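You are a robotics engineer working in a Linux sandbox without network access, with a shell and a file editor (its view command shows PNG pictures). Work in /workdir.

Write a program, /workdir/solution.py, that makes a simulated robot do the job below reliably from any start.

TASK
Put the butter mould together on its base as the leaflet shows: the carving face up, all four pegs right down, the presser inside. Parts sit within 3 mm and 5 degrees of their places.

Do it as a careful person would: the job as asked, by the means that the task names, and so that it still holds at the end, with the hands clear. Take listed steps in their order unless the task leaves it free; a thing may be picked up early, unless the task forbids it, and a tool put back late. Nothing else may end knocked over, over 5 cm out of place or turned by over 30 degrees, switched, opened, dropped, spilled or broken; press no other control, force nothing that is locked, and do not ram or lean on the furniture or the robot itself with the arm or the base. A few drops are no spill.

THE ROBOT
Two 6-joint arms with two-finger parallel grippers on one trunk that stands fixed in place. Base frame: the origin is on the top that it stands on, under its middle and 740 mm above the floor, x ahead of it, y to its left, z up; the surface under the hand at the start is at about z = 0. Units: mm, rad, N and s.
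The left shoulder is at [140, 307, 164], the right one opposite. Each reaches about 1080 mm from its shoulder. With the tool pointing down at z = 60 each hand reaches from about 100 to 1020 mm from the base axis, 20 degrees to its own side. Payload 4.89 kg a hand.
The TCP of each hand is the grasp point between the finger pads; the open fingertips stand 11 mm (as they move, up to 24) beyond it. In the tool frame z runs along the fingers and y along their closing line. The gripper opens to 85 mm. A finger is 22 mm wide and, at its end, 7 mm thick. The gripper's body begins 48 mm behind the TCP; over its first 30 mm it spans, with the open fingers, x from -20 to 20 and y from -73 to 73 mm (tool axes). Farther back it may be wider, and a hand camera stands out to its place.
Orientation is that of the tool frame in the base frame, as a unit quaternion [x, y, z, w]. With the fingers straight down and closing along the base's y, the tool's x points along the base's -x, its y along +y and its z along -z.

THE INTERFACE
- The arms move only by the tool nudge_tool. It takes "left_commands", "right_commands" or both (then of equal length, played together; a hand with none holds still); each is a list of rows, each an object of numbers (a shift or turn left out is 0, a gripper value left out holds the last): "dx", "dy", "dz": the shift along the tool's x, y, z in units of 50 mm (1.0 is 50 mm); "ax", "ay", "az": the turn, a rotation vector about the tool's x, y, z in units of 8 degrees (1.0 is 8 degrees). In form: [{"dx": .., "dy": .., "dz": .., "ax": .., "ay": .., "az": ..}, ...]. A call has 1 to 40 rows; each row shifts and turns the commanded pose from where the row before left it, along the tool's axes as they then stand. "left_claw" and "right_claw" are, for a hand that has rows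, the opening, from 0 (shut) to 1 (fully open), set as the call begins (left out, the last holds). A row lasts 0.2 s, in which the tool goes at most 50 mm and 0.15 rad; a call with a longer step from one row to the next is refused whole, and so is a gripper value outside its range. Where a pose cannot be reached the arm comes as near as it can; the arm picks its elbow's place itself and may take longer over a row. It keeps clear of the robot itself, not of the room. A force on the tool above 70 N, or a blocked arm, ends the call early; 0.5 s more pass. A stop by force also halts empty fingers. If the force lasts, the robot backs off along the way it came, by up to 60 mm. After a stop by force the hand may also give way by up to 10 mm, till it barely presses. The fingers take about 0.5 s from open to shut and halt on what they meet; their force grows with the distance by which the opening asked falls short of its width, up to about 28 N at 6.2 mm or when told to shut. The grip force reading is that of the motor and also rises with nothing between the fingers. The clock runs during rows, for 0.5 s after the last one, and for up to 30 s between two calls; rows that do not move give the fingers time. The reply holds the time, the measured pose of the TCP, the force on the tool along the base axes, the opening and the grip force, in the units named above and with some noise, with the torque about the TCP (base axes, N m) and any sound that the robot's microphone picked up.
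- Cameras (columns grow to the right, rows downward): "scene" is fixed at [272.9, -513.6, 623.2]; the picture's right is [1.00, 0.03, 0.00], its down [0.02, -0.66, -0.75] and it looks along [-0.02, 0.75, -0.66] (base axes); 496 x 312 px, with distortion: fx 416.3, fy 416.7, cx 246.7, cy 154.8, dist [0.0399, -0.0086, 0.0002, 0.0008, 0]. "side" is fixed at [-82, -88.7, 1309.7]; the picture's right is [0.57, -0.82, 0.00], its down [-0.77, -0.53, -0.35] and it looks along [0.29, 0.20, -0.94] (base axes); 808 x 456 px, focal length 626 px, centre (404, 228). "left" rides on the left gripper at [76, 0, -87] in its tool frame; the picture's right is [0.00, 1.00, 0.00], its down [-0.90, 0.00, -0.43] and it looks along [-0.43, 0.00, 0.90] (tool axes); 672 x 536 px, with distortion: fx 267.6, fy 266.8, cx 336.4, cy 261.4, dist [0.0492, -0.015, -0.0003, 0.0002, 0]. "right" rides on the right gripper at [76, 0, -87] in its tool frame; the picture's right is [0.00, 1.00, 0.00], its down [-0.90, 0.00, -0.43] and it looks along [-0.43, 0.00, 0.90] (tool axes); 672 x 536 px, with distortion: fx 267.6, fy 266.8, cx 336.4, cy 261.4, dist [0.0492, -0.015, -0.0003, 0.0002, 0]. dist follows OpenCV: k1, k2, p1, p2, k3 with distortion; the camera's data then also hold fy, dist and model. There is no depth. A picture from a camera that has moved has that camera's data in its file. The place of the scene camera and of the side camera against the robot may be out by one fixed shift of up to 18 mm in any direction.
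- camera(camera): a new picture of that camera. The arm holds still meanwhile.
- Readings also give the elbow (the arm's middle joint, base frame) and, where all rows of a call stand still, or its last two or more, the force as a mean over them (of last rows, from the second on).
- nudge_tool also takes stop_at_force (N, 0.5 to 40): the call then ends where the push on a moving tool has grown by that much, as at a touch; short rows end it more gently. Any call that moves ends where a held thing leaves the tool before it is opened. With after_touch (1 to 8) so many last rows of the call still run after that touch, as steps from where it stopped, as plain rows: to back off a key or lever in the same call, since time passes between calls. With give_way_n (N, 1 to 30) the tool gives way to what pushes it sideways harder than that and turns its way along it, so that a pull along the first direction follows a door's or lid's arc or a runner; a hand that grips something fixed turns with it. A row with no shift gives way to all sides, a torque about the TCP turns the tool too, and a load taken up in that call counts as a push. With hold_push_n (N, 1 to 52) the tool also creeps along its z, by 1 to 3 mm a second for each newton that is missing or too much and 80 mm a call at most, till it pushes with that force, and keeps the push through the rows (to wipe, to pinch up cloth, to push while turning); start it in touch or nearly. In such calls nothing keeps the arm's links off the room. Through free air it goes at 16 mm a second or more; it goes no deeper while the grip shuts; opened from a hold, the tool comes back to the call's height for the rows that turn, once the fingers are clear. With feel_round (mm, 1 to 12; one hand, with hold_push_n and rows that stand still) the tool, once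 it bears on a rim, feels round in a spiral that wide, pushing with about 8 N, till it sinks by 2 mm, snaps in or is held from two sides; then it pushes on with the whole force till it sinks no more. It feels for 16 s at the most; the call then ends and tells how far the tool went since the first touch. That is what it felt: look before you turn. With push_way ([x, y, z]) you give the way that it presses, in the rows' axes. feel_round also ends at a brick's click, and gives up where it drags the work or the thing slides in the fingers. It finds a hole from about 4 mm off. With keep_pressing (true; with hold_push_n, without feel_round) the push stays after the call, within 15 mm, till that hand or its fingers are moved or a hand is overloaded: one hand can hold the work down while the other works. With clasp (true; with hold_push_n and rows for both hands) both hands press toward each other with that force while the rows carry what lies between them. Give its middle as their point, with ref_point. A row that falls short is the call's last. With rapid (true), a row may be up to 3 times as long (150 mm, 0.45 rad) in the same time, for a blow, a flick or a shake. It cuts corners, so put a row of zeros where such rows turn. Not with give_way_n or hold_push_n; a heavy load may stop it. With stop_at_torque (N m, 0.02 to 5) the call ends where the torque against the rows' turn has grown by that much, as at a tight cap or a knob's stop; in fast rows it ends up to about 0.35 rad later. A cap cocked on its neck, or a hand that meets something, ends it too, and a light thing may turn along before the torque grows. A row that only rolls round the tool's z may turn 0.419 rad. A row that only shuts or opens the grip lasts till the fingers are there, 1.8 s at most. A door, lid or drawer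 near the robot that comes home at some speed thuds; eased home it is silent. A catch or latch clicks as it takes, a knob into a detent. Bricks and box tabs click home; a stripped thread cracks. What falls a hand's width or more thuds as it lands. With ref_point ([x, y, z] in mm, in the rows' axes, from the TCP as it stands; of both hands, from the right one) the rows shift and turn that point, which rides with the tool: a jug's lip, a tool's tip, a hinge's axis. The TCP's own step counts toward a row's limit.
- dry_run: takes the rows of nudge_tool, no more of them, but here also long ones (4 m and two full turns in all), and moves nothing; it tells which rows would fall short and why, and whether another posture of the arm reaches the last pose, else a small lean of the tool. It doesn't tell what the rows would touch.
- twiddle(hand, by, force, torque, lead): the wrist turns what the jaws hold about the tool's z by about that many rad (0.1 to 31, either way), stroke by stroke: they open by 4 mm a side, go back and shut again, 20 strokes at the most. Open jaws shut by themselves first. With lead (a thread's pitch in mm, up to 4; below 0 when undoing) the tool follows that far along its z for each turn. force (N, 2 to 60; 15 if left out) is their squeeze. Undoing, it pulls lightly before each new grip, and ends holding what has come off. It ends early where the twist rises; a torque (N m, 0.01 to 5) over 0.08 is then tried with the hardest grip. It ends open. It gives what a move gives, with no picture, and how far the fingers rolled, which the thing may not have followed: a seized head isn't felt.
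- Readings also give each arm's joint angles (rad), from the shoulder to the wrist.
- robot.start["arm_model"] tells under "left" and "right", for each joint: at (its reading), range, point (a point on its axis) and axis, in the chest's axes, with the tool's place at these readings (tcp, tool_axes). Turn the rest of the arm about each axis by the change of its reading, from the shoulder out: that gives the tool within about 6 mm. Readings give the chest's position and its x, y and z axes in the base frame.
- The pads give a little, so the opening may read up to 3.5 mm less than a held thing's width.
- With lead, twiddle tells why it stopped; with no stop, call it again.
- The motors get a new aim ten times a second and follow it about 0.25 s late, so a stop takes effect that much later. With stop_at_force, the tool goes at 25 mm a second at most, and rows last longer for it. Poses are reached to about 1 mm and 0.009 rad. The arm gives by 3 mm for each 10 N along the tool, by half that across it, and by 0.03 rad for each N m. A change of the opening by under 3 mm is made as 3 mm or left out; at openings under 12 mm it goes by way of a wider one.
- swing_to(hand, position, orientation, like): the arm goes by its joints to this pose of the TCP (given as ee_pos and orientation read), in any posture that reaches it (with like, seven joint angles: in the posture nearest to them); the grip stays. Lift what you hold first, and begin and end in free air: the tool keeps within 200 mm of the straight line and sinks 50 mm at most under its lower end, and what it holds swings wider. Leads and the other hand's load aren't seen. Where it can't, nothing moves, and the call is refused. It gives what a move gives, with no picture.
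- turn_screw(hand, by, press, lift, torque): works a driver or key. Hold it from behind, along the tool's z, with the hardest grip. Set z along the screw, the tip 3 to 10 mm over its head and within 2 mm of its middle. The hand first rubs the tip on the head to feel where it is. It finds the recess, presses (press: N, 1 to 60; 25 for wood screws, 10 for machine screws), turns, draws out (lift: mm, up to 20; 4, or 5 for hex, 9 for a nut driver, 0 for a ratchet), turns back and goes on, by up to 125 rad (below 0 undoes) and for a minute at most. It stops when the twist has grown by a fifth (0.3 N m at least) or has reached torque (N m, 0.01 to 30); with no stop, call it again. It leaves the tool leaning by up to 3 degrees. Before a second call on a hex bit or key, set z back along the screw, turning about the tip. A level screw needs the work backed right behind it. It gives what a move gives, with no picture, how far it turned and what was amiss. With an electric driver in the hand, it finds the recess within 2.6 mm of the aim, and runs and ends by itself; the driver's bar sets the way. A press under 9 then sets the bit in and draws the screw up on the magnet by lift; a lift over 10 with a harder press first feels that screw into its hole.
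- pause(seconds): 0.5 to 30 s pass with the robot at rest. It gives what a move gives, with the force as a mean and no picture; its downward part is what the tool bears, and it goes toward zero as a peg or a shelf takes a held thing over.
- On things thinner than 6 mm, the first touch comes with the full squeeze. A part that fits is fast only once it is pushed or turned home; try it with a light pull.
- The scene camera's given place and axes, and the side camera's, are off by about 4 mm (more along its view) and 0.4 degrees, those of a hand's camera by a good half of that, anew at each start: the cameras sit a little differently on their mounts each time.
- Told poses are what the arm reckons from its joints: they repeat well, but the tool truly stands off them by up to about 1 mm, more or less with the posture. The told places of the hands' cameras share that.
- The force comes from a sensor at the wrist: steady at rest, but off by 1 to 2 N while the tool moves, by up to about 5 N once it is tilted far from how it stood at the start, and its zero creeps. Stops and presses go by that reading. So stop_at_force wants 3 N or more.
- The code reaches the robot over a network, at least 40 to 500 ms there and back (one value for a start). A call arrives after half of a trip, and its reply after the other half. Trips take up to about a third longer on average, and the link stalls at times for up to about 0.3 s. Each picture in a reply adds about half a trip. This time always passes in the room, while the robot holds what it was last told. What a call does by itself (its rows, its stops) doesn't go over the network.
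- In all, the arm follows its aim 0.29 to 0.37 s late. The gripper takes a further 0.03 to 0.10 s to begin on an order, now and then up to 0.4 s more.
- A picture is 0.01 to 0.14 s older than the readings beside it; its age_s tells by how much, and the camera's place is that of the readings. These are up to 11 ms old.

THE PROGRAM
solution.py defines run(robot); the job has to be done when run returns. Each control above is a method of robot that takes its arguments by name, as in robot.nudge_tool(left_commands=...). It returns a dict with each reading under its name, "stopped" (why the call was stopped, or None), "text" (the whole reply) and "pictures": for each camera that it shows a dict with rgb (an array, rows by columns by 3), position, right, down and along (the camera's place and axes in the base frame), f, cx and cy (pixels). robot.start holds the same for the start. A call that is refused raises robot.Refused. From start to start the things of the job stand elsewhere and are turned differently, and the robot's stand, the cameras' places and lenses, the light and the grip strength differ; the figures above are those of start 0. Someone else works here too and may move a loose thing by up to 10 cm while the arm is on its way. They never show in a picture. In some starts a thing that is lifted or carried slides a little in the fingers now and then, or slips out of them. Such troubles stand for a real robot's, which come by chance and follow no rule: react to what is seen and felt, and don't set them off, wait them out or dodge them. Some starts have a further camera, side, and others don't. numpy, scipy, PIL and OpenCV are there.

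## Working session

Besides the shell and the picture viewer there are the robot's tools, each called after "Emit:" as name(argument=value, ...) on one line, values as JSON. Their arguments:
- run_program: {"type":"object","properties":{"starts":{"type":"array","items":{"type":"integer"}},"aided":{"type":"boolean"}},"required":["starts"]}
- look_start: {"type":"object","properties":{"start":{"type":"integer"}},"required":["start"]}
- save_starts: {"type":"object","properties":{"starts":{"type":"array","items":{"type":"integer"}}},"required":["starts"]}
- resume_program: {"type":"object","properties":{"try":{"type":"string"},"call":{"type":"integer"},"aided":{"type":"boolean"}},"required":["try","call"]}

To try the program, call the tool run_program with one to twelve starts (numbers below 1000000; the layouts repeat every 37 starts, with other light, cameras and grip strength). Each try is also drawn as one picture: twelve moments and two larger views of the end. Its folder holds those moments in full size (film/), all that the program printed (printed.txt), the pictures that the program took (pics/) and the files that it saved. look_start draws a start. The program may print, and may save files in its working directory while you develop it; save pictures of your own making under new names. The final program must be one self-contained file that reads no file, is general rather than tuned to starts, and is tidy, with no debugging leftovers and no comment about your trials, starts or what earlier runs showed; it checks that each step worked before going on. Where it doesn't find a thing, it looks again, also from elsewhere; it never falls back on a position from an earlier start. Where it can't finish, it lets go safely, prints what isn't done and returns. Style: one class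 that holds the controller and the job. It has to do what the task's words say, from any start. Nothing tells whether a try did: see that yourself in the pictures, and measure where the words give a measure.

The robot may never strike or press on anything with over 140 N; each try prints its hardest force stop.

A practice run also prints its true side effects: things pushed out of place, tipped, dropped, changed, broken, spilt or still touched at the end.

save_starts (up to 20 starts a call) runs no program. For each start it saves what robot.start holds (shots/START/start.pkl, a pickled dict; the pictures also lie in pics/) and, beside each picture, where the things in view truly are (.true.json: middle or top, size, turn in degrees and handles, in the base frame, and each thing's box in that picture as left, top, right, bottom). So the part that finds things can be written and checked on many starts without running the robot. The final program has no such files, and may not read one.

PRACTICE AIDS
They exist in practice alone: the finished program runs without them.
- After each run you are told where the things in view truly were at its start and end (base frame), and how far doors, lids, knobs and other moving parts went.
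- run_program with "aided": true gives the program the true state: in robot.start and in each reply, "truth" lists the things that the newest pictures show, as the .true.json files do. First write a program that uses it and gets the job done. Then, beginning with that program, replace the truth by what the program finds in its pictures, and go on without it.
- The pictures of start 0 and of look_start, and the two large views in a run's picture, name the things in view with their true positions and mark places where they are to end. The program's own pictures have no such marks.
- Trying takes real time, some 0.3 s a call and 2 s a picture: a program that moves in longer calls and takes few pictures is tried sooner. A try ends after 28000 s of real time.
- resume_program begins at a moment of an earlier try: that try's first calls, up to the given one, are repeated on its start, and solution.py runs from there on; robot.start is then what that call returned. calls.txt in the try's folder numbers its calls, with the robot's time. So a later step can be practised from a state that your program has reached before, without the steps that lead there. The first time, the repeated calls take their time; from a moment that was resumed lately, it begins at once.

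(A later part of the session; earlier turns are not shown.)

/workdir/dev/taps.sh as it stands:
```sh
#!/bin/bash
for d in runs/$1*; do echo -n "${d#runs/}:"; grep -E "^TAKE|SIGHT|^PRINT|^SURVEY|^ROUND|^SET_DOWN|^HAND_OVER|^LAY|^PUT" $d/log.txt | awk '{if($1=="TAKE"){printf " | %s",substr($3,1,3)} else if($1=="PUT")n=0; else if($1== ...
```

Emit:
run_program(starts=[169,170,171,172,173,174,175,176,177,178,179,180], aided=true)

```text
start 169: the program ran to its end; ended at 696 s after 321 calls; force stops 0; side effects: none; picture: runs/052_start169/film.png
truly, at the start (base frame, mm): mould base middle [337.0, -16.0, 13.0], turned 11.0 degrees; carved plate middle [535.0, 181.0, 7.0], turned 75.0 degrees; end board middle [246.0, -217.0, 28.0], turned -67.0 degrees; side board middle [322.0, 270.0, 28.0], turned 33.0 degrees; end board middle [171.0, -10.0, 28.0], turned 84.0 degrees; side board middle [117.0, 211.0, 28.0], turned 79.0 degrees; corner peg middle [353.0, -185.0, 49.0], turned -97.0 degrees; corner peg middle [347.0, -235.0, 49.0], turned -97.0 degrees; corner peg middle [341.0, -284.0, 49.0], turned -97.0 degrees; corner peg middle [335.0, -334.0, 49.0], turned -97.0 degrees; butter presser middle [224.0, -437.0, 42.0], turned 121.0 degrees; leaflet middle [612.0, -140.0, 133.0], turned -85.0 degrees; buttermilk basin middle [650.0, -510.0, 43.0], turned -90.0 degrees; peg block middle [344.0, -259.0, 18.0], turned -97.0 degrees; chicory canister middle [690.0, -830.0, 67.0], turned -82.0 degrees
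truly, at the end (base frame, mm): mould base middle [337.0, -14.0, 13.0], turned 10.0 degrees; carved plate middle [337.0, -14.0, 25.0], turned 10.0 degrees; end board middle [399.0, -2.0, 50.0], turned -79.0 degrees; side board middle [330.0, 24.0, 50.0], turned 10.0 degrees; end board middle [275.0, -25.0, 50.0], turned 101.0 degrees; side board middle [344.0, -51.0, 50.0], turned 11.0 degrees; corner peg middle [282.0, -62.0, 53.0], turned -79.0 degrees; corner peg middle [268.0, 13.0, 53.0], turned -79.0 degrees; corner peg middle [392.0, 35.0, 53.0], turned -80.0 degrees; corner peg middle [406.0, -40.0, 53.0], turned -139.0 degrees; butter presser middle [337.0, -13.0, 74.0], turned 10.0 degrees
the presser isn't where it was
The mould is put together.

start 170: the program ran to its end; ended at 650 s after 304 calls; force stops 0; side effects: none; picture: runs/052_start170/film.png
truly, at the start (base frame, mm): mould base middle [299.0, 71.0, 13.0], turned -87.0 degrees; carved plate middle [112.0, 17.0, 7.0], turned -108.0 degrees; end board middle [341.0, -121.0, 28.0], turned -101.0 degrees; side board middle [135.0, 251.0, 28.0], turned -97.0 degrees; end board middle [459.0, 49.0, 28.0], turned 22.0 degrees; side board middle [428.0, 236.0, 28.0], turned 69.0 degrees; corner peg middle [452.0, -39.0, 49.0], turned -101.0 degrees; corner peg middle [443.0, -88.0, 49.0], turned -101.0 degrees; corner peg middle [433.0, -137.0, 49.0], turned -101.0 degrees; corner peg middle [423.0, -186.0, 49.0], turned -101.0 degrees; butter presser middle [206.0, -365.0, 42.0], turned 5.0 degrees; leaflet middle [659.0, 65.0, 133.0], turned -88.0 degrees; buttermilk basin middle [650.0, -410.0, 43.0], turned -90.0 degrees; peg block middle [438.0, -113.0,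 18.0], turned -101.0 degrees; chicory canister middle [690.0, -730.0, 67.0], turned -82.0 degrees
truly, at the end (base frame, mm): mould base middle [299.0, 71.0, 13.0], turned -86.0 degrees; carved plate middle [299.0, 70.0, 25.0], turned -86.0 degrees; end board middle [295.0, 134.0, 50.0], turned -177.0 degrees; side board middle [261.0, 69.0, 50.0], turned -86.0 degrees; end board middle [303.0, 8.0, 50.0], turned 3.0 degrees; side board middle [337.0, 73.0, 50.0], turned 94.0 degrees; corner peg middle [265.0, 6.0, 53.0], turned -27.0 degrees; corner peg middle [341.0, 11.0, 53.0], turned -176.0 degrees; corner peg middle [333.0, 137.0, 53.0], turned -176.0 degrees; corner peg middle [257.0, 132.0, 53.0], turned -26.0 degrees; butter presser middle [298.0, 72.0, 74.0], turned 94.0 degrees
The mould is put together.

start 171: the program ran to its end; ended at 626 s after 302 calls; force stops 0; side effects: none; picture: runs/052_start171/film.png
truly, at the start (base frame, mm): mould base middle [342.0, 94.0, 13.0], turned 168.0 degrees; carved plate middle [142.0, 29.0, 7.0], turned 163.0 degrees; end board middle [300.0, -34.0, 28.0], turned 9.0 degrees; side board middle [144.0, 293.0, 28.0], turned 43.0 degrees; end board middle [483.0, -195.0, 28.0], turned 105.0 degrees; side board middle [273.0, 435.0, 28.0], turned -7.0 degrees; corner peg middle [407.0, -52.0, 49.0], turned -96.0 degrees; corner peg middle [401.0, -102.0, 49.0], turned -96.0 degrees; corner peg middle [396.0, -151.0, 49.0], turned -96.0 degrees; corner peg middle [391.0, -201.0, 49.0], turned -96.0 degrees; butter presser middle [213.0, -332.0, 42.0], turned 176.0 degrees; buttermilk basin middle [650.0, -410.0, 43.0], turned -90.0 degrees; leaflet middle [641.0, 164.0, 133.0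], turned -86.0 degrees; peg block middle [399.0, -126.0, 18.0], turned -96.0 degrees; chicory canister middle [690.0, -730.0, 67.0], turned -82.0 degrees
truly, at the end (base frame, mm): mould base middle [341.0, 94.0, 13.0], turned 168.0 degrees; carved plate middle [341.0, 94.0, 25.0], turned 168.0 degrees; end board middle [403.0, 82.0, 50.0], turned 78.0 degrees; side board middle [333.0, 57.0, 50.0], turned -11.0 degrees; end board middle [279.0, 107.0, 50.0], turned 78.0 degrees; side board middle [349.0, 132.0, 50.0], turned -12.0 degrees; corner peg middle [271.0, 70.0, 53.0], turned -102.0 degrees; corner peg middle [411.0, 119.0, 53.0], turned -101.0 degrees; corner peg middle [287.0, 145.0, 53.0], turned -102.0 degrees; corner peg middle [395.0, 45.0, 53.0], turned -101.0 degrees; butter presser middle [341.0, 94.0, 74.0], turned 168.0 degrees
The mould is put together.

start 172: the program ran to its end; ended at 962 s after 408 calls; force stops 0; side effects: none; picture: runs/052_start172/film.png
truly, at the start (base frame, mm): mould base middle [237.0, 190.0, 13.0], turned 109.0 degrees; carved plate middle [300.0, 437.0, 7.0], turned -11.0 degrees; end board middle [317.0, -185.0, 28.0], turned -40.0 degrees; side board middle [418.0, 84.0, 28.0], turned -41.0 degrees; end board middle [151.0, -48.0, 28.0], turned -116.0 degrees; side board middle [511.0, 356.0, 28.0], turned -148.0 degrees; corner peg middle [436.0, -21.0, 49.0], turned -93.0 degrees; corner peg middle [433.0, -70.0, 49.0], turned -93.0 degrees; corner peg middle [431.0, -120.0, 49.0], turned -93.0 degrees; corner peg middle [428.0, -170.0, 49.0], turned -93.0 degrees; butter presser middle [215.0, -192.0, 42.0], turned 73.0 degrees; buttermilk basin middle [650.0, -360.0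, 43.0], turned -90.0 degrees; leaflet middle [602.0, 41.0, 133.0], turned -92.0 degrees; peg block middle [432.0, -95.0, 18.0], turned -93.0 degrees; chicory canister middle [690.0, -680.0, 67.0], turned -82.0 degrees
truly, at the end (base frame, mm): mould base middle [236.0, 190.0, 13.0], turned 109.0 degrees; carved plate middle [236.0, 189.0, 25.0], turned -71.0 degrees; end board middle [215.0, 250.0, 50.0], turned 19.0 degrees; side board middle [200.0, 178.0, 50.0], turned -71.0 degrees; end board middle [257.0, 130.0, 50.0], turned -161.0 degrees; side board middle [272.0, 203.0, 50.0], turned 109.0 degrees; corner peg middle [221.0, 118.0, 53.0], turned -131.0 degrees; corner peg middle [251.0, 262.0, 53.0], turned -71.0 degrees; corner peg middle [179.0, 238.0, 53.0], turned -42.0 degrees; corner peg middle [292.0, 143.0, 53.0], turned -12.0 degrees; butter presser middle [236.0, 190.0, 74.0], turned 109.0 degrees
the plate slipped out of the left hand
the plate slipped out of the right hand
the presser slipped out of the left hand
The mould is put together.

start 173: the program ran to its end; ended at 712 s after 321 calls; force stops 0; side effects: none; picture: runs/052_start173/film.png
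truly, at the start (base frame, mm): mould base middle [395.0, 202.0, 13.0], turned 141.0 degrees; carved plate middle [267.0, 422.0, 7.0], turned 6.0 degrees; end board middle [165.0, 124.0, 28.0], turned 137.0 degrees; side board middle [218.0, 510.0, 28.0], turned 159.0 degrees; end board middle [264.0, -196.0, 28.0], turned 111.0 degrees; side board middle [458.0, 489.0, 28.0], turned -109.0 degrees; corner peg middle [359.0, 20.0, 49.0], turned -67.0 degrees; corner peg middle [379.0, -26.0, 49.0], turned -67.0 degrees; corner peg middle [398.0, -72.0, 49.0], turned -67.0 degrees; corner peg middle [418.0, -118.0, 49.0], turned -67.0 degrees; butter presser middle [179.0, -119.0, 42.0], turned -89.0 degrees; leaflet middle [641.0, 170.0, 133.0], turned -88.0 degrees; buttermilk basin middle [650.0, -310.0, 43.0], turned -90.0 degrees; peg block middle [388.0, -49.0, 18.0], turned -67.0 degrees; chicory canister middle [690.0, -630.0, 67.0], turned -82.0 degrees
truly, at the end (base frame, mm): mould base middle [395.0, 203.0, 13.0], turned 141.0 degrees; carved plate middle [395.0, 203.0, 25.0], turned -39.0 degrees; end board middle [346.0, 243.0, 50.0], turned 51.0 degrees; side board middle [371.0, 173.0, 50.0], turned 141.0 degrees; end board middle [444.0, 163.0, 50.0], turned 51.0 degrees; side board middle [419.0, 233.0, 50.0], turned 141.0 degrees; corner peg middle [420.0, 134.0, 53.0], turned -39.0 degrees; corner peg middle [467.0, 193.0, 53.0], turned 37.0 degrees; corner peg middle [370.0, 272.0, 53.0], turned -159.0 degrees; corner peg middle [322.0, 213.0, 53.0], turned 50.0 degrees; butter presser middle [394.0, 203.0, 74.0], turned -39.0 degrees
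the plate isn't where it was
The mould is put together.

start 174: the program ran to its end; ended at 768 s after 300 calls; force stops 0; side effects: none; picture: runs/052_start174/film.png
truly, at the start (base frame, mm): mould base middle [190.0, 230.0, 13.0], turned 28.0 degrees; carved plate middle [401.0, 163.0, 7.0], turned 71.0 degrees; end board middle [333.0, 35.0, 28.0], turned 55.0 degrees; side board middle [506.0, 466.0, 28.0], turned -133.0 degrees; end board middle [206.0, 3.0, 28.0], turned -83.0 degrees; side board middle [427.0, 277.0, 28.0], turned 162.0 degrees; corner peg middle [414.0, 44.0, 49.0], turned -83.0 degrees; corner peg middle [419.0, -6.0, 49.0], turned -83.0 degrees; corner peg middle [425.0, -56.0, 49.0], turned -83.0 degrees; corner peg middle [431.0, -105.0, 49.0], turned -83.0 degrees; butter presser middle [204.0, -212.0, 42.0], turned 37.0 degrees; leaflet middle [640.0, 104.0, 133.0], turned -91.0 degrees; peg block middle [422.0, -31.0, 18.0], turned -83.0 degrees; buttermilk basin middle [650.0, -310.0, 43.0], turned -90.0 degrees; butter paddle middle [530.0, 624.0, 7.0], turned 93.0 degrees
truly, at the end (base frame, mm): mould base middle [190.0, 232.0, 13.0], turned 28.0 degrees; carved plate middle [190.0, 232.0, 25.0], turned 28.0 degrees; end board middle [246.0, 262.0, 50.0], turned 118.0 degrees; side board middle [172.0, 265.0, 50.0], turned 28.0 degrees; end board middle [134.0, 201.0, 50.0], turned -62.0 degrees; side board middle [208.0, 198.0, 50.0], turned 28.0 degrees; corner peg middle [152.0, 168.0, 53.0], turned -63.0 degrees; corner peg middle [264.0, 228.0, 53.0], turned 28.0 degrees; corner peg middle [116.0, 235.0, 53.0], turned -62.0 degrees; corner peg middle [228.0, 295.0, 53.0], turned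 148.0 degrees; butter presser middle [189.0, 232.0, 74.0], turned 28.0 degrees
The mould is put together.

start 175: the program ran to its end; ended at 725 s after 321 calls; force stops 0; side effects: none; picture: runs/052_start175/film.png
truly, at the start (base frame, mm): mould base middle [228.0, 108.0, 13.0], turned -68.0 degrees; carved plate middle [168.0, 303.0, 7.0], turned -141.0 degrees; end board middle [417.0, 157.0, 28.0], turned 115.0 degrees; side board middle [318.0, 291.0, 28.0], turned 35.0 degrees; end board middle [167.0, -72.0, 28.0], turned -158.0 degrees; side board middle [279.0, 518.0, 28.0], turned -25.0 degrees; corner peg middle [435.0, 25.0, 49.0], turned -96.0 degrees; corner peg middle [430.0, -24.0, 49.0], turned -96.0 degrees; corner peg middle [424.0, -74.0, 49.0], turned -96.0 degrees; corner peg middle [419.0, -124.0, 49.0], turned -96.0 degrees; butter presser middle [182.0, -197.0, 42.0], turned 0.0 degrees; leaflet middle [630.0, 130.0, 133.0], turned -87.0 degrees; buttermilk basin middle [650.0, -310.0, 43.0], turned -90.0 degrees; peg block middle [427.0, -49.0, 18.0], turned -96.0 degrees
truly, at the end (base frame, mm): mould base middle [229.0, 108.0, 13.0], turned -68.0 degrees; end board middle [206.0, 167.0, 50.0], turned 22.0 degrees; side board middle [264.0, 123.0, 50.0], turned -68.0 degrees; end board middle [253.0, 50.0, 50.0], turned -157.0 degrees; side board middle [194.0, 94.0, 50.0], turned -68.0 degrees; corner peg middle [218.0, 36.0, 53.0], turned -68.0 degrees; corner peg middle [170.0, 153.0, 53.0], turned -68.0 degrees; corner peg middle [288.0, 65.0, 53.0], turned 22.0 degrees; corner peg middle [241.0, 182.0, 53.0], turned 52.0 degrees; butter presser middle [229.0, 108.0, 74.0], turned 112.0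 degrees
The mould is put together.

start 176: the program ran to its end; ended at 616 s after 300 calls; force stops 0; side effects: none; picture: runs/052_start176/film.png
truly, at the start (base frame, mm): mould base middle [205.0, 53.0, 13.0], turned -162.0 degrees; carved plate middle [187.0, 277.0, 7.0], turned 158.0 degrees; end board middle [447.0, -200.0, 28.0], turned 26.0 degrees; side board middle [407.0, 249.0, 28.0], turned -100.0 degrees; end board middle [280.0, -137.0, 28.0], turned 118.0 degrees; side board middle [483.0, 202.0, 28.0], turned -69.0 degrees; corner peg middle [373.0, 84.0, 49.0], turned -73.0 degrees; corner peg middle [387.0, 37.0, 49.0], turned -73.0 degrees; corner peg middle [402.0, -11.0, 49.0], turned -73.0 degrees; corner peg middle [417.0, -59.0, 49.0], turned -73.0 degrees; butter presser middle [320.0, -328.0, 42.0], turned -52.0 degrees; leaflet middle [650.0, 66.0, 133.0], turned -86.0 degrees; buttermilk basin middle [650.0, -360.0, 43.0], turned -90.0 degrees; peg block middle [395.0, 13.0, 18.0], turned -73.0 degrees; chicory canister middle [690.0, -680.0, 67.0], turned -82.0 degrees
truly, at the end (base frame, mm): mould base middle [204.0, 54.0, 13.0], turned -162.0 degrees; carved plate middle [204.0, 54.0, 25.0], turned -162.0 degrees; end board middle [264.0, 74.0, 50.0], turned 108.0 degrees; side board middle [192.0, 90.0, 50.0], turned -162.0 degrees; end board middle [144.0, 34.0, 50.0], turned 108.0 degrees; side board middle [216.0, 18.0, 50.0], turned -162.0 degrees; corner peg middle [156.0, -2.0, 53.0], turned -72.0 degrees; corner peg middle [132.0, 70.0, 53.0], turned -71.0 degrees; corner peg middle [252.0, 109.0, 53.0], turned 109.0 degrees; corner peg middle [275.0, 38.0, 53.0], turned -41.0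 degrees; butter presser middle [205.0, 54.0, 74.0], turned 18.0 degrees
The mould is put together.

start 177: the program ran to its end; ended at 734 s after 310 calls; force stops 0; side effects: none; picture: runs/052_start177/film.png
truly, at the start (base frame, mm): mould base middle [228.0, 259.0, 13.0], turned -89.0 degrees; carved plate middle [212.0, 470.0, 7.0], turned 114.0 degrees; end board middle [262.0, -104.0, 28.0], turned 160.0 degrees; side board middle [362.0, 359.0, 28.0], turned 60.0 degrees; end board middle [290.0, 51.0, 28.0], turned 135.0 degrees; side board middle [454.0, 366.0, 28.0], turned -99.0 degrees; corner peg middle [435.0, 19.0, 49.0], turned -84.0 degrees; corner peg middle [440.0, -31.0, 49.0], turned -84.0 degrees; corner peg middle [445.0, -81.0, 49.0], turned -84.0 degrees; corner peg middle [451.0, -130.0, 49.0], turned -84.0 degrees; butter presser middle [201.0, -225.0, 42.0], turned -172.0 degrees; buttermilk basin middle [650.0, -310.0, 43.0], turned -90.0 degrees; peg block middle [443.0, -56.0, 18.0], turned -84.0 degrees; butter paddle middle [530.0, 624.0, 7.0], turned 93.0 degrees; leaflet middle [609.0, 66.0, 133.0], turned -91.0 degrees
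truly, at the end (base frame, mm): mould base middle [227.0, 259.0, 13.0], turned -89.0 degrees; carved plate middle [227.0, 259.0, 25.0], turned 91.0 degrees; end board middle [225.0, 322.0, 50.0], turned -179.0 degrees; side board middle [265.0, 261.0, 50.0], turned 92.0 degrees; end board middle [229.0, 196.0, 50.0], turned -178.0 degrees; side board middle [189.0, 258.0, 50.0], turned -89.0 degrees; corner peg middle [267.0, 197.0, 53.0], turned 91.0 degrees; corner peg middle [190.0, 195.0, 53.0], turned -59.0 degrees; corner peg middle [187.0, 321.0, 53.0], turned -29.0 degrees; corner peg middle [264.0, 324.0, 53.0], turned -89.0 degrees; butter presser middle [227.0, 260.0, 74.0], turned -89.0 degrees
The mould is put together.

start 178: the program ran to its end; ended at 681 s after 315 calls; force stops 0; side effects: none; picture: runs/052_start178/film.png
truly, at the start (base frame, mm): mould base middle [275.0, 129.0, 13.0], turned 11.0 degrees; carved plate middle [39.0, 209.0, 7.0], turned -6.0 degrees; end board middle [159.0, -12.0, 28.0], turned -159.0 degrees; side board middle [338.0, 342.0, 28.0], turned 58.0 degrees; end board middle [66.0, -93.0, 28.0], turned 106.0 degrees; side board middle [447.0, 356.0, 28.0], turned 92.0 degrees; corner peg middle [286.0, -32.0, 49.0], turned -63.0 degrees; corner peg middle [308.0, -77.0, 49.0], turned -63.0 degrees; corner peg middle [331.0, -122.0, 49.0], turned -63.0 degrees; corner peg middle [353.0, -166.0, 49.0], turned -63.0 degrees; butter presser middle [221.0, -272.0, 42.0], turned 153.0 degrees; leaflet middle [568.0, -19.0, 133.0], turned -86.0 degrees; buttermilk basin middle [600.0, -360.0, 43.0], turned -90.0 degrees; chicory canister middle [640.0, -680.0, 67.0], turned -82.0 degrees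; peg block middle [319.0, -99.0, 18.0], turned -63.0 degrees
truly, at the end (base frame, mm): mould base middle [275.0, 129.0, 13.0], turned 11.0 degrees; carved plate middle [275.0, 129.0, 25.0], turned 11.0 degrees; end board middle [213.0, 117.0, 50.0], turned -79.0 degrees; side board middle [267.0, 167.0, 50.0], turned 11.0 degrees; end board middle [337.0, 141.0, 50.0], turned 101.0 degrees; side board middle [283.0, 92.0, 50.0], turned 11.0 degrees; corner peg middle [206.0, 155.0, 53.0], turned -79.0 degrees; corner peg middle [220.0, 80.0, 53.0], turned -79.0 degrees; corner peg middle [344.0, 104.0, 53.0], turned 11.0 degrees; corner peg middle [330.0, 178.0, 53.0], turned 71.0 degrees; butter presser middle [276.0, 129.0, 74.0], turned -169.0 degrees
the side board has turned in the fingers
The mould is put together.

start 179: the program ran to its end; ended at 863 s after 384 calls; force stops 0; side effects: none; picture: runs/052_start179/film.png
truly, at the start (base frame, mm): mould base middle [301.0, -127.0, 13.0], turned 93.0 degrees; carved plate middle [110.0, -89.0, 7.0], turned 127.0 degrees; end board middle [55.0, -226.0, 28.0], turned -153.0 degrees; side board middle [236.0, 142.0, 28.0], turned -17.0 degrees; end board middle [164.0, -226.0, 28.0], turned -64.0 degrees; side board middle [598.0, 9.0, 28.0], turned -13.0 degrees; corner peg middle [453.0, -250.0, 49.0], turned -97.0 degrees; corner peg middle [447.0, -300.0, 49.0], turned -97.0 degrees; corner peg middle [441.0, -349.0, 49.0], turned -97.0 degrees; corner peg middle [435.0, -399.0, 49.0], turned -97.0 degrees; butter presser middle [343.0, -480.0, 42.0], turned -90.0 degrees; buttermilk basin middle [650.0, -610.0, 43.0], turned -90.0 degrees; leaflet middle [630.0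, -247.0, 133.0], turned -89.0 degrees; peg block middle [444.0, -324.0, 18.0], turned -97.0 degrees
truly, at the end (base frame, mm): mould base middle [300.0, -126.0, 13.0], turned 92.0 degrees; carved plate middle [299.0, -127.0, 25.0], turned 92.0 degrees; end board middle [297.0, -63.0, 50.0], turned -177.0 degrees; side board middle [337.0, -124.0, 50.0], turned 93.0 degrees; end board middle [302.0, -190.0, 50.0], turned 3.0 degrees; side board middle [261.0, -129.0, 50.0], turned 92.0 degrees; corner peg middle [340.0, -187.0, 53.0], turned 151.0 degrees; corner peg middle [264.0, -191.0, 53.0], turned -88.0 degrees; corner peg middle [259.0, -65.0, 53.0], turned -178.0 degrees; corner peg middle [334.0, -61.0, 53.0], turned -58.0 degrees; butter presser middle [299.0, -126.0, 74.0], turned -88.0 degrees
the end board slipped out of the left hand
the side board slipped out of the left hand
The mould is put together.

start 180: the program ran to its end; ended at 646 s after 303 calls; force stops 0; side effects: none; picture: runs/052_start180/film.png
truly, at the start (base frame, mm): mould base middle [317.0, 81.0, 13.0], turned 85.0 degrees; carved plate middle [145.0, 254.0, 7.0], turned 104.0 degrees; end board middle [161.0, -11.0, 28.0], turned -50.0 degrees; side board middle [281.0, 282.0, 28.0], turned -52.0 degrees; end board middle [357.0, -362.0, 28.0], turned 26.0 degrees; side board middle [449.0, 166.0, 28.0], turned -68.0 degrees; corner peg middle [400.0, -96.0, 49.0], turned -78.0 degrees; corner peg middle [411.0, -145.0, 49.0], turned -78.0 degrees; corner peg middle [422.0, -194.0, 49.0], turned -78.0 degrees; corner peg middle [433.0, -243.0, 49.0], turned -78.0 degrees; butter presser middle [210.0, -181.0, 42.0], turned 2.0 degrees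; leaflet middle [618.0, 20.0, 133.0], turned -93.0 degrees; buttermilk basin middle [650.0, -410.0, 43.0], turned -90.0 degrees; peg block middle [416.0, -169.0, 18.0], turned -78.0 degrees; chicory canister middle [690.0, -730.0, 67.0], turned -82.0 degrees
truly, at the end (base frame, mm): mould base middle [317.0, 81.0, 13.0], turned 85.0 degrees; carved plate middle [316.0, 81.0, 25.0], turned 85.0 degrees; end board middle [310.0, 18.0, 50.0], turned -5.0 degrees; side board middle [278.0, 84.0, 50.0], turned -95.0 degrees; end board middle [322.0, 144.0, 50.0], turned -4.0 degrees; side board middle [354.0, 78.0, 50.0], turned -95.0 degrees; corner peg middle [273.0, 22.0, 53.0], turned 175.0 degrees; corner peg middle [349.0, 15.0, 53.0], turned 145.0 degrees; corner peg middle [359.0, 141.0, 53.0], turned 175.0 degrees; corner peg middle [284.0, 148.0, 53.0], turned -65.0 degrees; butter presser middle [316.0, 81.0, 74.0], turned 85.0 degrees
The mould is put together.
```

```bash
cd /workdir; ls -d runs/052*; grep -c "leant on\|would meet" runs/052*/log.txt; grep -h "TEXT" runs/052*/log.txt | cut -c1-110 | sed 's/[0-9.]\+/N/g' | sort | uniq -c | sort -rn | head -20; bash dev/taps.sh 052 | tail -40
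```

```text
runs/052_start169
runs/052_start170
runs/052_start171
runs/052_start172
runs/052_start173
runs/052_start174
runs/052_start175
runs/052_start176
runs/052_start177
runs/052_start178
runs/052_start179
runs/052_start180
runs/052_start169/log.txt:0
runs/052_start170/log.txt:0
runs/052_start171/log.txt:0
runs/052_start172/log.txt:0
runs/052_start173/log.txt:0
runs/052_start174/log.txt:0
runs/052_start175/log.txt:0
runs/052_start176/log.txt:0
runs/052_start177/log.txt:0
runs/052_start178/log.txt:0
runs/052_start179/log.txt:0
runs/052_start180/log.txt:0
      3       TEXT heard: thud
052_start169: SURVEY | pla 0.6 | end 0.3 | end 0.6 | sid -0.2 | sid 0.6 | peg -0.4 | peg -0.1 | peg 0.4 | peg -0.0 | pre [ the presser isn't where it was] ROUND | pre 37.7 -0.4 ROUND [ The mould is put together.]
052_start170: SURVEY | pla -0.0 | end 0.2 | end 0.3 | sid -0.1 | sid 0.4 | peg 0.5 | peg -0.0 | peg 0.0 | peg 0.4 | pre 37.2 -1.2 ROUND [ The mould is put together.]
052_start171: SURVEY | pla 0.1 | end 0.3 | end 0.5 | sid 0.1 | sid -0.2 | peg 0.8 | peg 0.7 | peg 0.3 | peg -0.1 | pre 36.1 -0.5 ROUND [ The mould is put together.]
052_start172: SURVEY | pla [ the plate slipped out of the left hand] ROUND SURVEY | pla [ the plate slipped out of the right hand] ROUND | pla 0.5 | end 0.3 | end -0.0 | sid -0.1 | sid 0.4 | peg -0.2 | peg -0.0 | peg 0.7 | peg -0.1 | pre [ the presser slipped out of the left hand] ROUND | pre 37.8 -0.2 ROUND [ The mould is put together.]
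052_start173: SURVEY | pla [ the plate isn't where it was] ROUND | pla 0.3 | end 0.3 | end 0.1 | sid -0.2 | sid 0.2 | peg 1.0 | peg 0.3 | peg -0.1 | peg 0.3 | pre 37.8 0.2 ROUND [ The mould is put together.]
052_start174: SURVEY | pla 0.4 | end 0.3 | end 0.3 | sid 0.4 | sid 0.4 | peg 0.1 | peg -0.4 | peg -0.2 | peg 0.3 | pre 38.1 -0.5 ROUND [ The mould is put together.]
052_start175: SURVEY | pla SET_DOWN | pla 0.5 | end 0.2 | end 0.3 | sid 0.2 | sid 0.5 | peg -0.2 | peg 0.5 | peg -0.0 | peg -0.5 | pre 37.1 0.8 ROUND [ The mould is put together.]
052_start176: SURVEY | pla -0.1 | end 0.3 | end 0.5 | sid -0.1 | sid 0.7 | peg -0.0 | peg -0.5 | peg -0.1 | peg -0.1 | pre 36.9 -0.4 ROUND [ The mould is put together.]
052_start177: SURVEY | pla 0.1 | end 0.4 | end 0.0 | sid 0.1 | sid 0.0 | peg 0.5 | peg -0.3 | peg -0.4 | peg -0.5 | pre 36.4 0.2 ROUND [ The mould is put together.]
052_start178: SURVEY | pla -0.1 | end 0.4 | end 0.3 | sid -0.1 | sid 20.9 [ the side board has turned in the fingers] 1.0 | peg -0.1 | peg 0.3 | peg 0.3 | peg 0.4 | pre 38.1 -0.7 ROUND [ The mould is put together.]
052_start179: SURVEY | pla 1.3 | end 0.3 | end [ the end board slipped out of the left hand] ROUND | end HAND_OVER 0.2 | sid -0.1 | sid [ the side board slipped out of the left hand] ROUND | sid 0.4 | peg 0.1 | peg -0.2 | peg 0.2 | peg -0.4 | pre 38.0 0.6 ROUND SURVEY [ The mould is put together.]
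052_start180: SURVEY | pla 0.3 | end -0.0 | end 0.1 | sid -0.3 | sid 0.7 | peg -0.3 | peg -0.5 | peg -0.2 | peg 0.0 | pre 36.6 -1.5 ROUND [ The mould is put together.]
```

```bash
cd /workdir && cat src/a_geometry.py src/b_parts.py
```

```text
"""Puts the butter mould together on its base: plate, end boards, side boards, pegs, presser.

Lengths are in mm and angles in rad. Poses are 4 x 4 matrices in the robot's base frame unless
said otherwise. A part's own frame has x along its length, z up and its origin under its middle.
"""
import functools
import itertools
from types import SimpleNamespace as Record

import cv2
import numpy as np
from scipy.ndimage import distance_transform_edt, gaussian_filter1d
from scipy.sparse.csgraph import dijkstra
from scipy.spatial.transform import Rotation

inv = np.linalg.inv
norm = np.linalg.norm
UP = np.array([0.0, 0.0, 1.0])
SIGNS = (1, -1)


# ---------------------------------------------------------------------------------------------
# Poses

def make_pose(position=(0, 0, 0), turn=(0, 0, 0)):
    """The pose with this position and this rotation vector."""
    pose = np.eye(4)
    pose[:3, :3] = Rotation.from_rotvec(turn).as_matrix()
    pose[:3, 3] = position
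    return pose


def flat_pose(x, y, z=0.0, yaw=0.0):
    return make_pose((x, y, z), (0, 0, yaw))


def tool_down(x, y, z, yaw=0.0, pitch=0.0):
    """A tool pose with the fingers down; the hand's camera looks a little toward yaw."""
    return flat_pose(x, y, z, yaw) @ make_pose(turn=(0, np.pi + pitch, 0))


def raised(pose, height):
    return flat_pose(0, 0, height) @ pose


def backed(tool, distance):
    return tool @ flat_pose(0, 0, -distance)


def tilt(tool):
    """The angle by which the fingers point away from straight down."""
    return np.arccos(np.clip(-tool[2, 2], -1, 1))


def carry(pose, points):
    """Points given in the frame of the pose, in the frame around it."""
    return points @ pose[:3, :3].T + pose[:3, 3]


def turn_of(pose):
    return Rotation.from_matrix(pose[:3, :3]).as_rotvec()


def gap_between(a, b):
    """The distance and the angle between two poses."""
    return norm(a[:3, 3] - b[:3, 3]), norm(turn_of(inv(a) @ b))


def blend(a, b, share):
    """The pose that lies this share of the way from a to b."""
    pose = a @ make_pose(turn=share * turn_of(inv(a) @ b))
    pose[:3, 3] = a[:3, 3] + share * (b[:3, 3] - a[:3, 3])
    return pose


def straight(a, b, step):
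    """Poses on the straight way from a to b, at most a step apart, without a itself."""
    length, angle = gap_between(a, b)
    count = max(1, int(np.ceil(max(length, 350 * angle) / step)))
    return [blend(a, b, (i + 1) / count) for i in range(count)]


def unit(vectors):
    return (vectors + 1e-12) / norm(vectors + 1e-12, axis=-1, keepdims=True)


def grid(*axes):
    return np.array(list(itertools.product(*axes)), float)


# ---------------------------------------------------------------------------------------------
# The things on the table: solid boxes for clearance and hiding, edges for measuring

def box(x, y, z):
    """A box given by three ranges; a single number stands for plus and minus that."""
    low, high = np.array([(-r, r) if np.isscalar(r) else r for r in (x, y, z)], float).T
    return make_pose((low + high) / 2), (high - low) / 2


def line(a, b, spacing=3.0):
    """Rows of point and direction along a straight edge."""
    a, b = np.array(a, float), np.array(b, float)
    length = norm(b - a)
    count = max(2, int(length / spacing))
    shares = np.linspace(2, length - 2, count) / length
    return np.c_[a + shares[:, None] * (b - a), np.tile((b - a) / length, (count, 1))]


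def rim(half_x, half_y, z, spacing=3.0):
    corners = [(half_x, half_y, z), (-half_x, half_y, z), (-half_x, -half_y, z), (half_x, -half_y, z)]
    return np.vstack([line(corners[i - 1], corners[i], spacing) for i in range(4)])


def circle(x, y, z, radius, count=20):
    angles = np.arange(count) * 2 * np.pi / count
    cos, sin, zero = np.cos(angles), np.sin(angles), np.zeros(count)
    return np.c_[x + radius * cos, y + radius * sin, z + zero, -sin, cos, zero]


def flank(radius, low, high):
    """Rows of radius, height and the normal's slope along the side of a turned shape."""
    return grid([radius], np.arange(low, high, 2.0), [0])


def rounding(radius, height, size, sign):
    """The same for a rounded upper (+1) or lower (-1) corner of a turned shape."""
    slopes = np.radians(np.arange(2, 60, 2.0)) * sign
    return np.c_[radius - size * (1 - np.cos(slopes)), height + size * (np.sin(slopes) - sign), slopes]


def post(radius, low, high):
    """Two crossed boxes that nearly fill a cylinder."""
    pose, half = box(0.7 * radius, 0.7 * radius, (low, high))
    return [(pose, half), (pose @ flat_pose(0, 0, 0, np.pi / 4), half)]


def petal_edges():
    sides = np.vstack([line((8.5, y, 14), (16.5, y, 14)) for y in (2.25, -2.25)])
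    turns = [flat_pose(0, 0, 0, angle) for angle in np.arange(12) * np.pi / 6]
    return np.vstack([np.c_[carry(turn, sides[:, :3]), carry(turn, sides[:, 3:])] for turn in turns])


def slab_edges(half_x, half_y, low, high, spacing=3.0):
    posts = [line((x, y, low), (x, y, high)) for x, y in grid((half_x, -half_x), (half_y, -half_y))]
    return np.vstack([rim(half_x, half_y, low, spacing), rim(half_x, half_y, high, spacing), *posts])


def board_edges(half_profile):
    profile = half_profile + [(-x, z) for x, z in reversed(half_profile)]
    edges = []
    for (x0, z0), (x1, z1) in zip(profile, profile[1:] + profile[:1]):
        edges += [line((x0, y, z0), (x1, y, z1)) for y in (8, -8)] + [line((x0, -8, z0), (x0, 8, z0), 2)]
    return np.vstack(edges)


def frame_boxes(inner_x, inner_y, height):
    """The base's material round a recess."""
    return ([box(x, 70, (0, height)) for x in ((inner_x, 100), (-100, -inner_x))]
            + [box(100, y, (0, height)) for y in ((inner_y, 70), (-70, -inner_y))])


def pinch(width, closing, height, slides=(0,), depths=(6, 3, 0, -3)):
    """Two opposite faces to take a part by: their distance, the turns that lay the fingers' closing
    line across them, the places on them, and how far beyond such a place the fingertips may stand."""
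    return Record(width=width, closing=closing, height=height, slides=slides, depths=depths)


ACROSS = [flat_pose(0, 0, 0, yaw) for yaw in (0, np.pi)]
ALONG = [flat_pose(0, 0, 0, sign * np.pi / 2) for sign in SIGNS]
AROUND = [flat_pose(0, 0, 0, yaw) for yaw in np.arange(12) * np.pi / 6]
UPRIGHT = [make_pose(turn=(sign * np.pi / 2, 0, 0)) for sign in SIGNS]

POCKET_Z, SEAT_Z, BOARD_HEIGHT, PEG_SHAFT = 18.0, 22.0, 55.0, 65.0
HOLE_RADIUS = 4.6
HOLES = grid((63, -63), (38, -38))
BLOCK_HOLES = [flat_pose(x, 0, 8) for x in (-75, -25, 25, 75)]
LEAFLET_LEAN = make_pose(turn=(-np.radians(28), 0, 0))

# foot: half of the underside's size; stances: the turns about x and y, in degrees, in which it can rest;
# slack: how far above its seat a seated part may be measured
KINDS = {
    "base": Record(
        height=26, stances=[(0, 0)],
        boxes=[box(100, 70, (0, POCKET_Z)), *frame_boxes(71.8, 46.8, 26), *frame_boxes(55.2, 30.2, SEAT_Z)],
        edges=np.vstack([slab_edges(100, 70, 0, 26, 4), rim(71.8, 46.8, 26), rim(55.2, 30.2, SEAT_Z),
                         *(circle(x, y, SEAT_Z, HOLE_RADIUS) for x, y in HOLES)])),
    "plate": Record(
        height=14, foot=(54.5, 29.5), stances=[(0, 0), (180, 0), (90, 0)], slack=1.8,
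        pinches=[pinch(59, ACROSS, 11.5, (0, 15, -15, 30, -30)), pinch(14, UPRIGHT, 7, (35, -35), [6])],
        boxes=[box(54.3, 29.3, (0.4, 13.6))],
        edges=slab_edges(54.3, 29.3, 0.4, 13.6)),
    "end board": Record(
        height=BOARD_HEIGHT, foot=(46, 8), stances=[(0, 0), (90, 0), (180, 0)], slack=2.2,
        pinches=[pinch(16, ACROSS, 38, (0, 15, -15), [6]), pinch(59, ALONG, 42),
                 pinch(55, UPRIGHT, 27.5, (0, 20, -20)), pinch(16, ACROSS, 17, (0, 30, -30), [6])],
        boxes=[box(46, 8, (0, 27.3)), box(29.5, 8, (0, BOARD_HEIGHT))],
        edges=np.vstack([board_edges([(46, 0), (46, 27.3), (29.5, 27.3), (29.5, BOARD_HEIGHT)]),
                         *(circle(x, 0, 27.3, HOLE_RADIUS) for x in (38, -38))])),
    "side board": Record(
        height=BOARD_HEIGHT, foot=(54.5, 8), stances=[(0, 0), (90, 0), (180, 0)], slack=2.2,
        pinches=[pinch(16, ACROSS, 38, (0, 10, -10, 25, -25, 40, -40), [6]),
                 pinch(55, UPRIGHT, 27.5, (0, 20, -20, 35, -35)), pinch(16, ACROSS, 17, (0, 35, -35), [6])],
        boxes=[box(54.5, 8, (0, BOARD_HEIGHT)), box(71, 8, (27.7, BOARD_HEIGHT))],
        edges=np.vstack([board_edges([(54.5, 0), (54.5, 27.7), (71, 27.7), (71, BOARD_HEIGHT)]),
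                         *(circle(x, 0, BOARD_HEIGHT, HOLE_RADIUS) for x in (63, -63))])),
    "peg": Record(
        height=81, foot=(0, 0), stances=[(87, 0)], slack=4.5,
        pinches=[pinch(15, AROUND, 74, depths=(6, 3)), pinch(8, AROUND, 28, depths=(6, 3))],
        boxes=post(4, 0, PEG_SHAFT) + post(7.5, PEG_SHAFT, 80),
        edges=circle(0, 0, 0.3, 3.8, 36),
        turned=np.vstack([flank(4, 2, PEG_SHAFT), flank(7.5, PEG_SHAFT + 1, 77),
                          rounding(7.5, PEG_SHAFT, 0.5, -1), rounding(7.5, 81, 3.3, 1)])),
    "presser": Record(
        height=84, foot=(54, 29), stances=[(0, 0), (101, 0), (0, 120)], slack=3.0,
        pinches=[pinch(32, AROUND, 66, depths=[6]), pinch(18, AROUND, 32, depths=[6]),
                 pinch(12, UPRIGHT, 6, (35, -35), [6])],
        boxes=[box(53.8, 28.8, (0.4, 11.6))] + post(9, 12, 60) + post(16, 60, 82),
        edges=slab_edges(53.8, 28.8, 0.4, 11.6),
        turned=np.vstack([flank(9, 24, 56), flank(16, 64, 78), rounding(16, 84, 6, 1)])),
    "peg block": Record(
        height=36, stances=[(0, 0)], boxes=[box(100, 25, (0, 36))], edges=slab_edges(100, 25, 0, 36, 4)),
    "carving": Record(height=14, boxes=[], edges=petal_edges()),
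    "leaflet": Record(
        boxes=[(LEAFLET_LEAN @ make_pose((0, 25, 149)), np.array([210, 25, 149.0])),
               box(210, (50, 195), (0, 100)), box(210, (135, 195), (0, 265))]),
    "open fingers": Record(
        boxes=[],
        edges=np.vstack([edge for y in (42.5, -42.5) for edge in (
            line((-10.5, y, 4), (-10.5, y, -10), 2), line((9, y, 10.4), (-9, y, 10.4), 2),
            line((11, y, 7.35), (11, 1.19 * y, 7.35), 1))])),
}


def solid_of(things):
    """The boxes of these things in the base frame."""
    return [(thing.pose @ pose, half) for thing in things for pose, half in KINDS[thing.kind].boxes]


def box_distance(points, boxes):
    """How far each point is outside the nearest box (negative inside)."""
    to_box = inv(np.array([pose for pose, _ in boxes]))
    halves = np.array([half for _, half in boxes])
    x, y, z = (np.abs(points @ to_box[:, i, :3].T + to_box[:, i, 3]) - halves[:, i] for i in range(3))
    outside = np.sqrt(np.maximum(x, 0) ** 2 + np.maximum(y, 0) ** 2 + np.maximum(z, 0) ** 2)
    return (outside + np.minimum(np.maximum(np.maximum(x, y), z), 0)).min(-1)


def part_balls(kind, pose):
    """Rows of centre and radius that outline a part at this pose."""
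    shape = KINDS[kind]
    balls = [(*point, 0) for point in shape.edges[::5, :3]]
    balls += [(0, 0, height, radius) for radius, height, slope in getattr(shape, "turned", [])[::3] if not slope]
    return placed(pose, np.array(balls))


def placed(pose, balls):
    return np.c_[carry(pose, balls[:, :3]), balls[:, 3]]


def bottom(balls):
    return (balls[:, 2] - balls[:, 3]).min()


def middle(thing):
    return carry(thing.pose, KINDS[thing.kind].height / 2 * UP)


def resting(kind, turn):
    """The pose of a thing that is turned so and touches the table, its middle over the origin."""
    pose = make_pose(turn=turn) @ flat_pose(0, 0, -KINDS[kind].height / 2)
    return raised(pose, -bottom(part_balls(kind, pose)))


def upended(kind):
    """The turn that swaps a thing's top and bottom."""
    return make_pose(KINDS[kind].height * UP, (np.pi, 0, 0))


def upright_peg(thing):
    return thing.kind == "peg" and thing.pose[2, 2] > 0.99


def alike(kind):
    """The turns of a thing that leave it looking the same."""
    return AROUND if kind == "peg" else ACROSS


def seats(kind):
    """Where the leaflet puts parts of this kind, in the frame of the mould's base."""
    return {
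        "plate": [flat_pose(0, 0, POCKET_Z)],
        "end board": [flat_pose(63 * sign, 0, SEAT_Z, np.pi / 2) for sign in SIGNS],
        "side board": [flat_pose(0, 38 * sign, SEAT_Z) for sign in SIGNS],
        "peg": [flat_pose(x, y, SEAT_Z + BOARD_HEIGHT - PEG_SHAFT) for x, y in HOLES],
        "presser": [flat_pose(0, 0, POCKET_Z + KINDS["plate"].height)],
    }[kind]


def misfit(kind, seat, pose):
    """How far a part's ends are beside their places, how high its highest corner is, and its lean."""
    offset, foot = inv(seat) @ pose, KINDS[kind].foot
    return (norm(offset[:2, 3]) + foot[0] * abs(offset[1, 0]), offset[2, 3] + np.abs(offset[2, :2]) @ foot,
            np.arccos(min(offset[2, 2], 1)))
```

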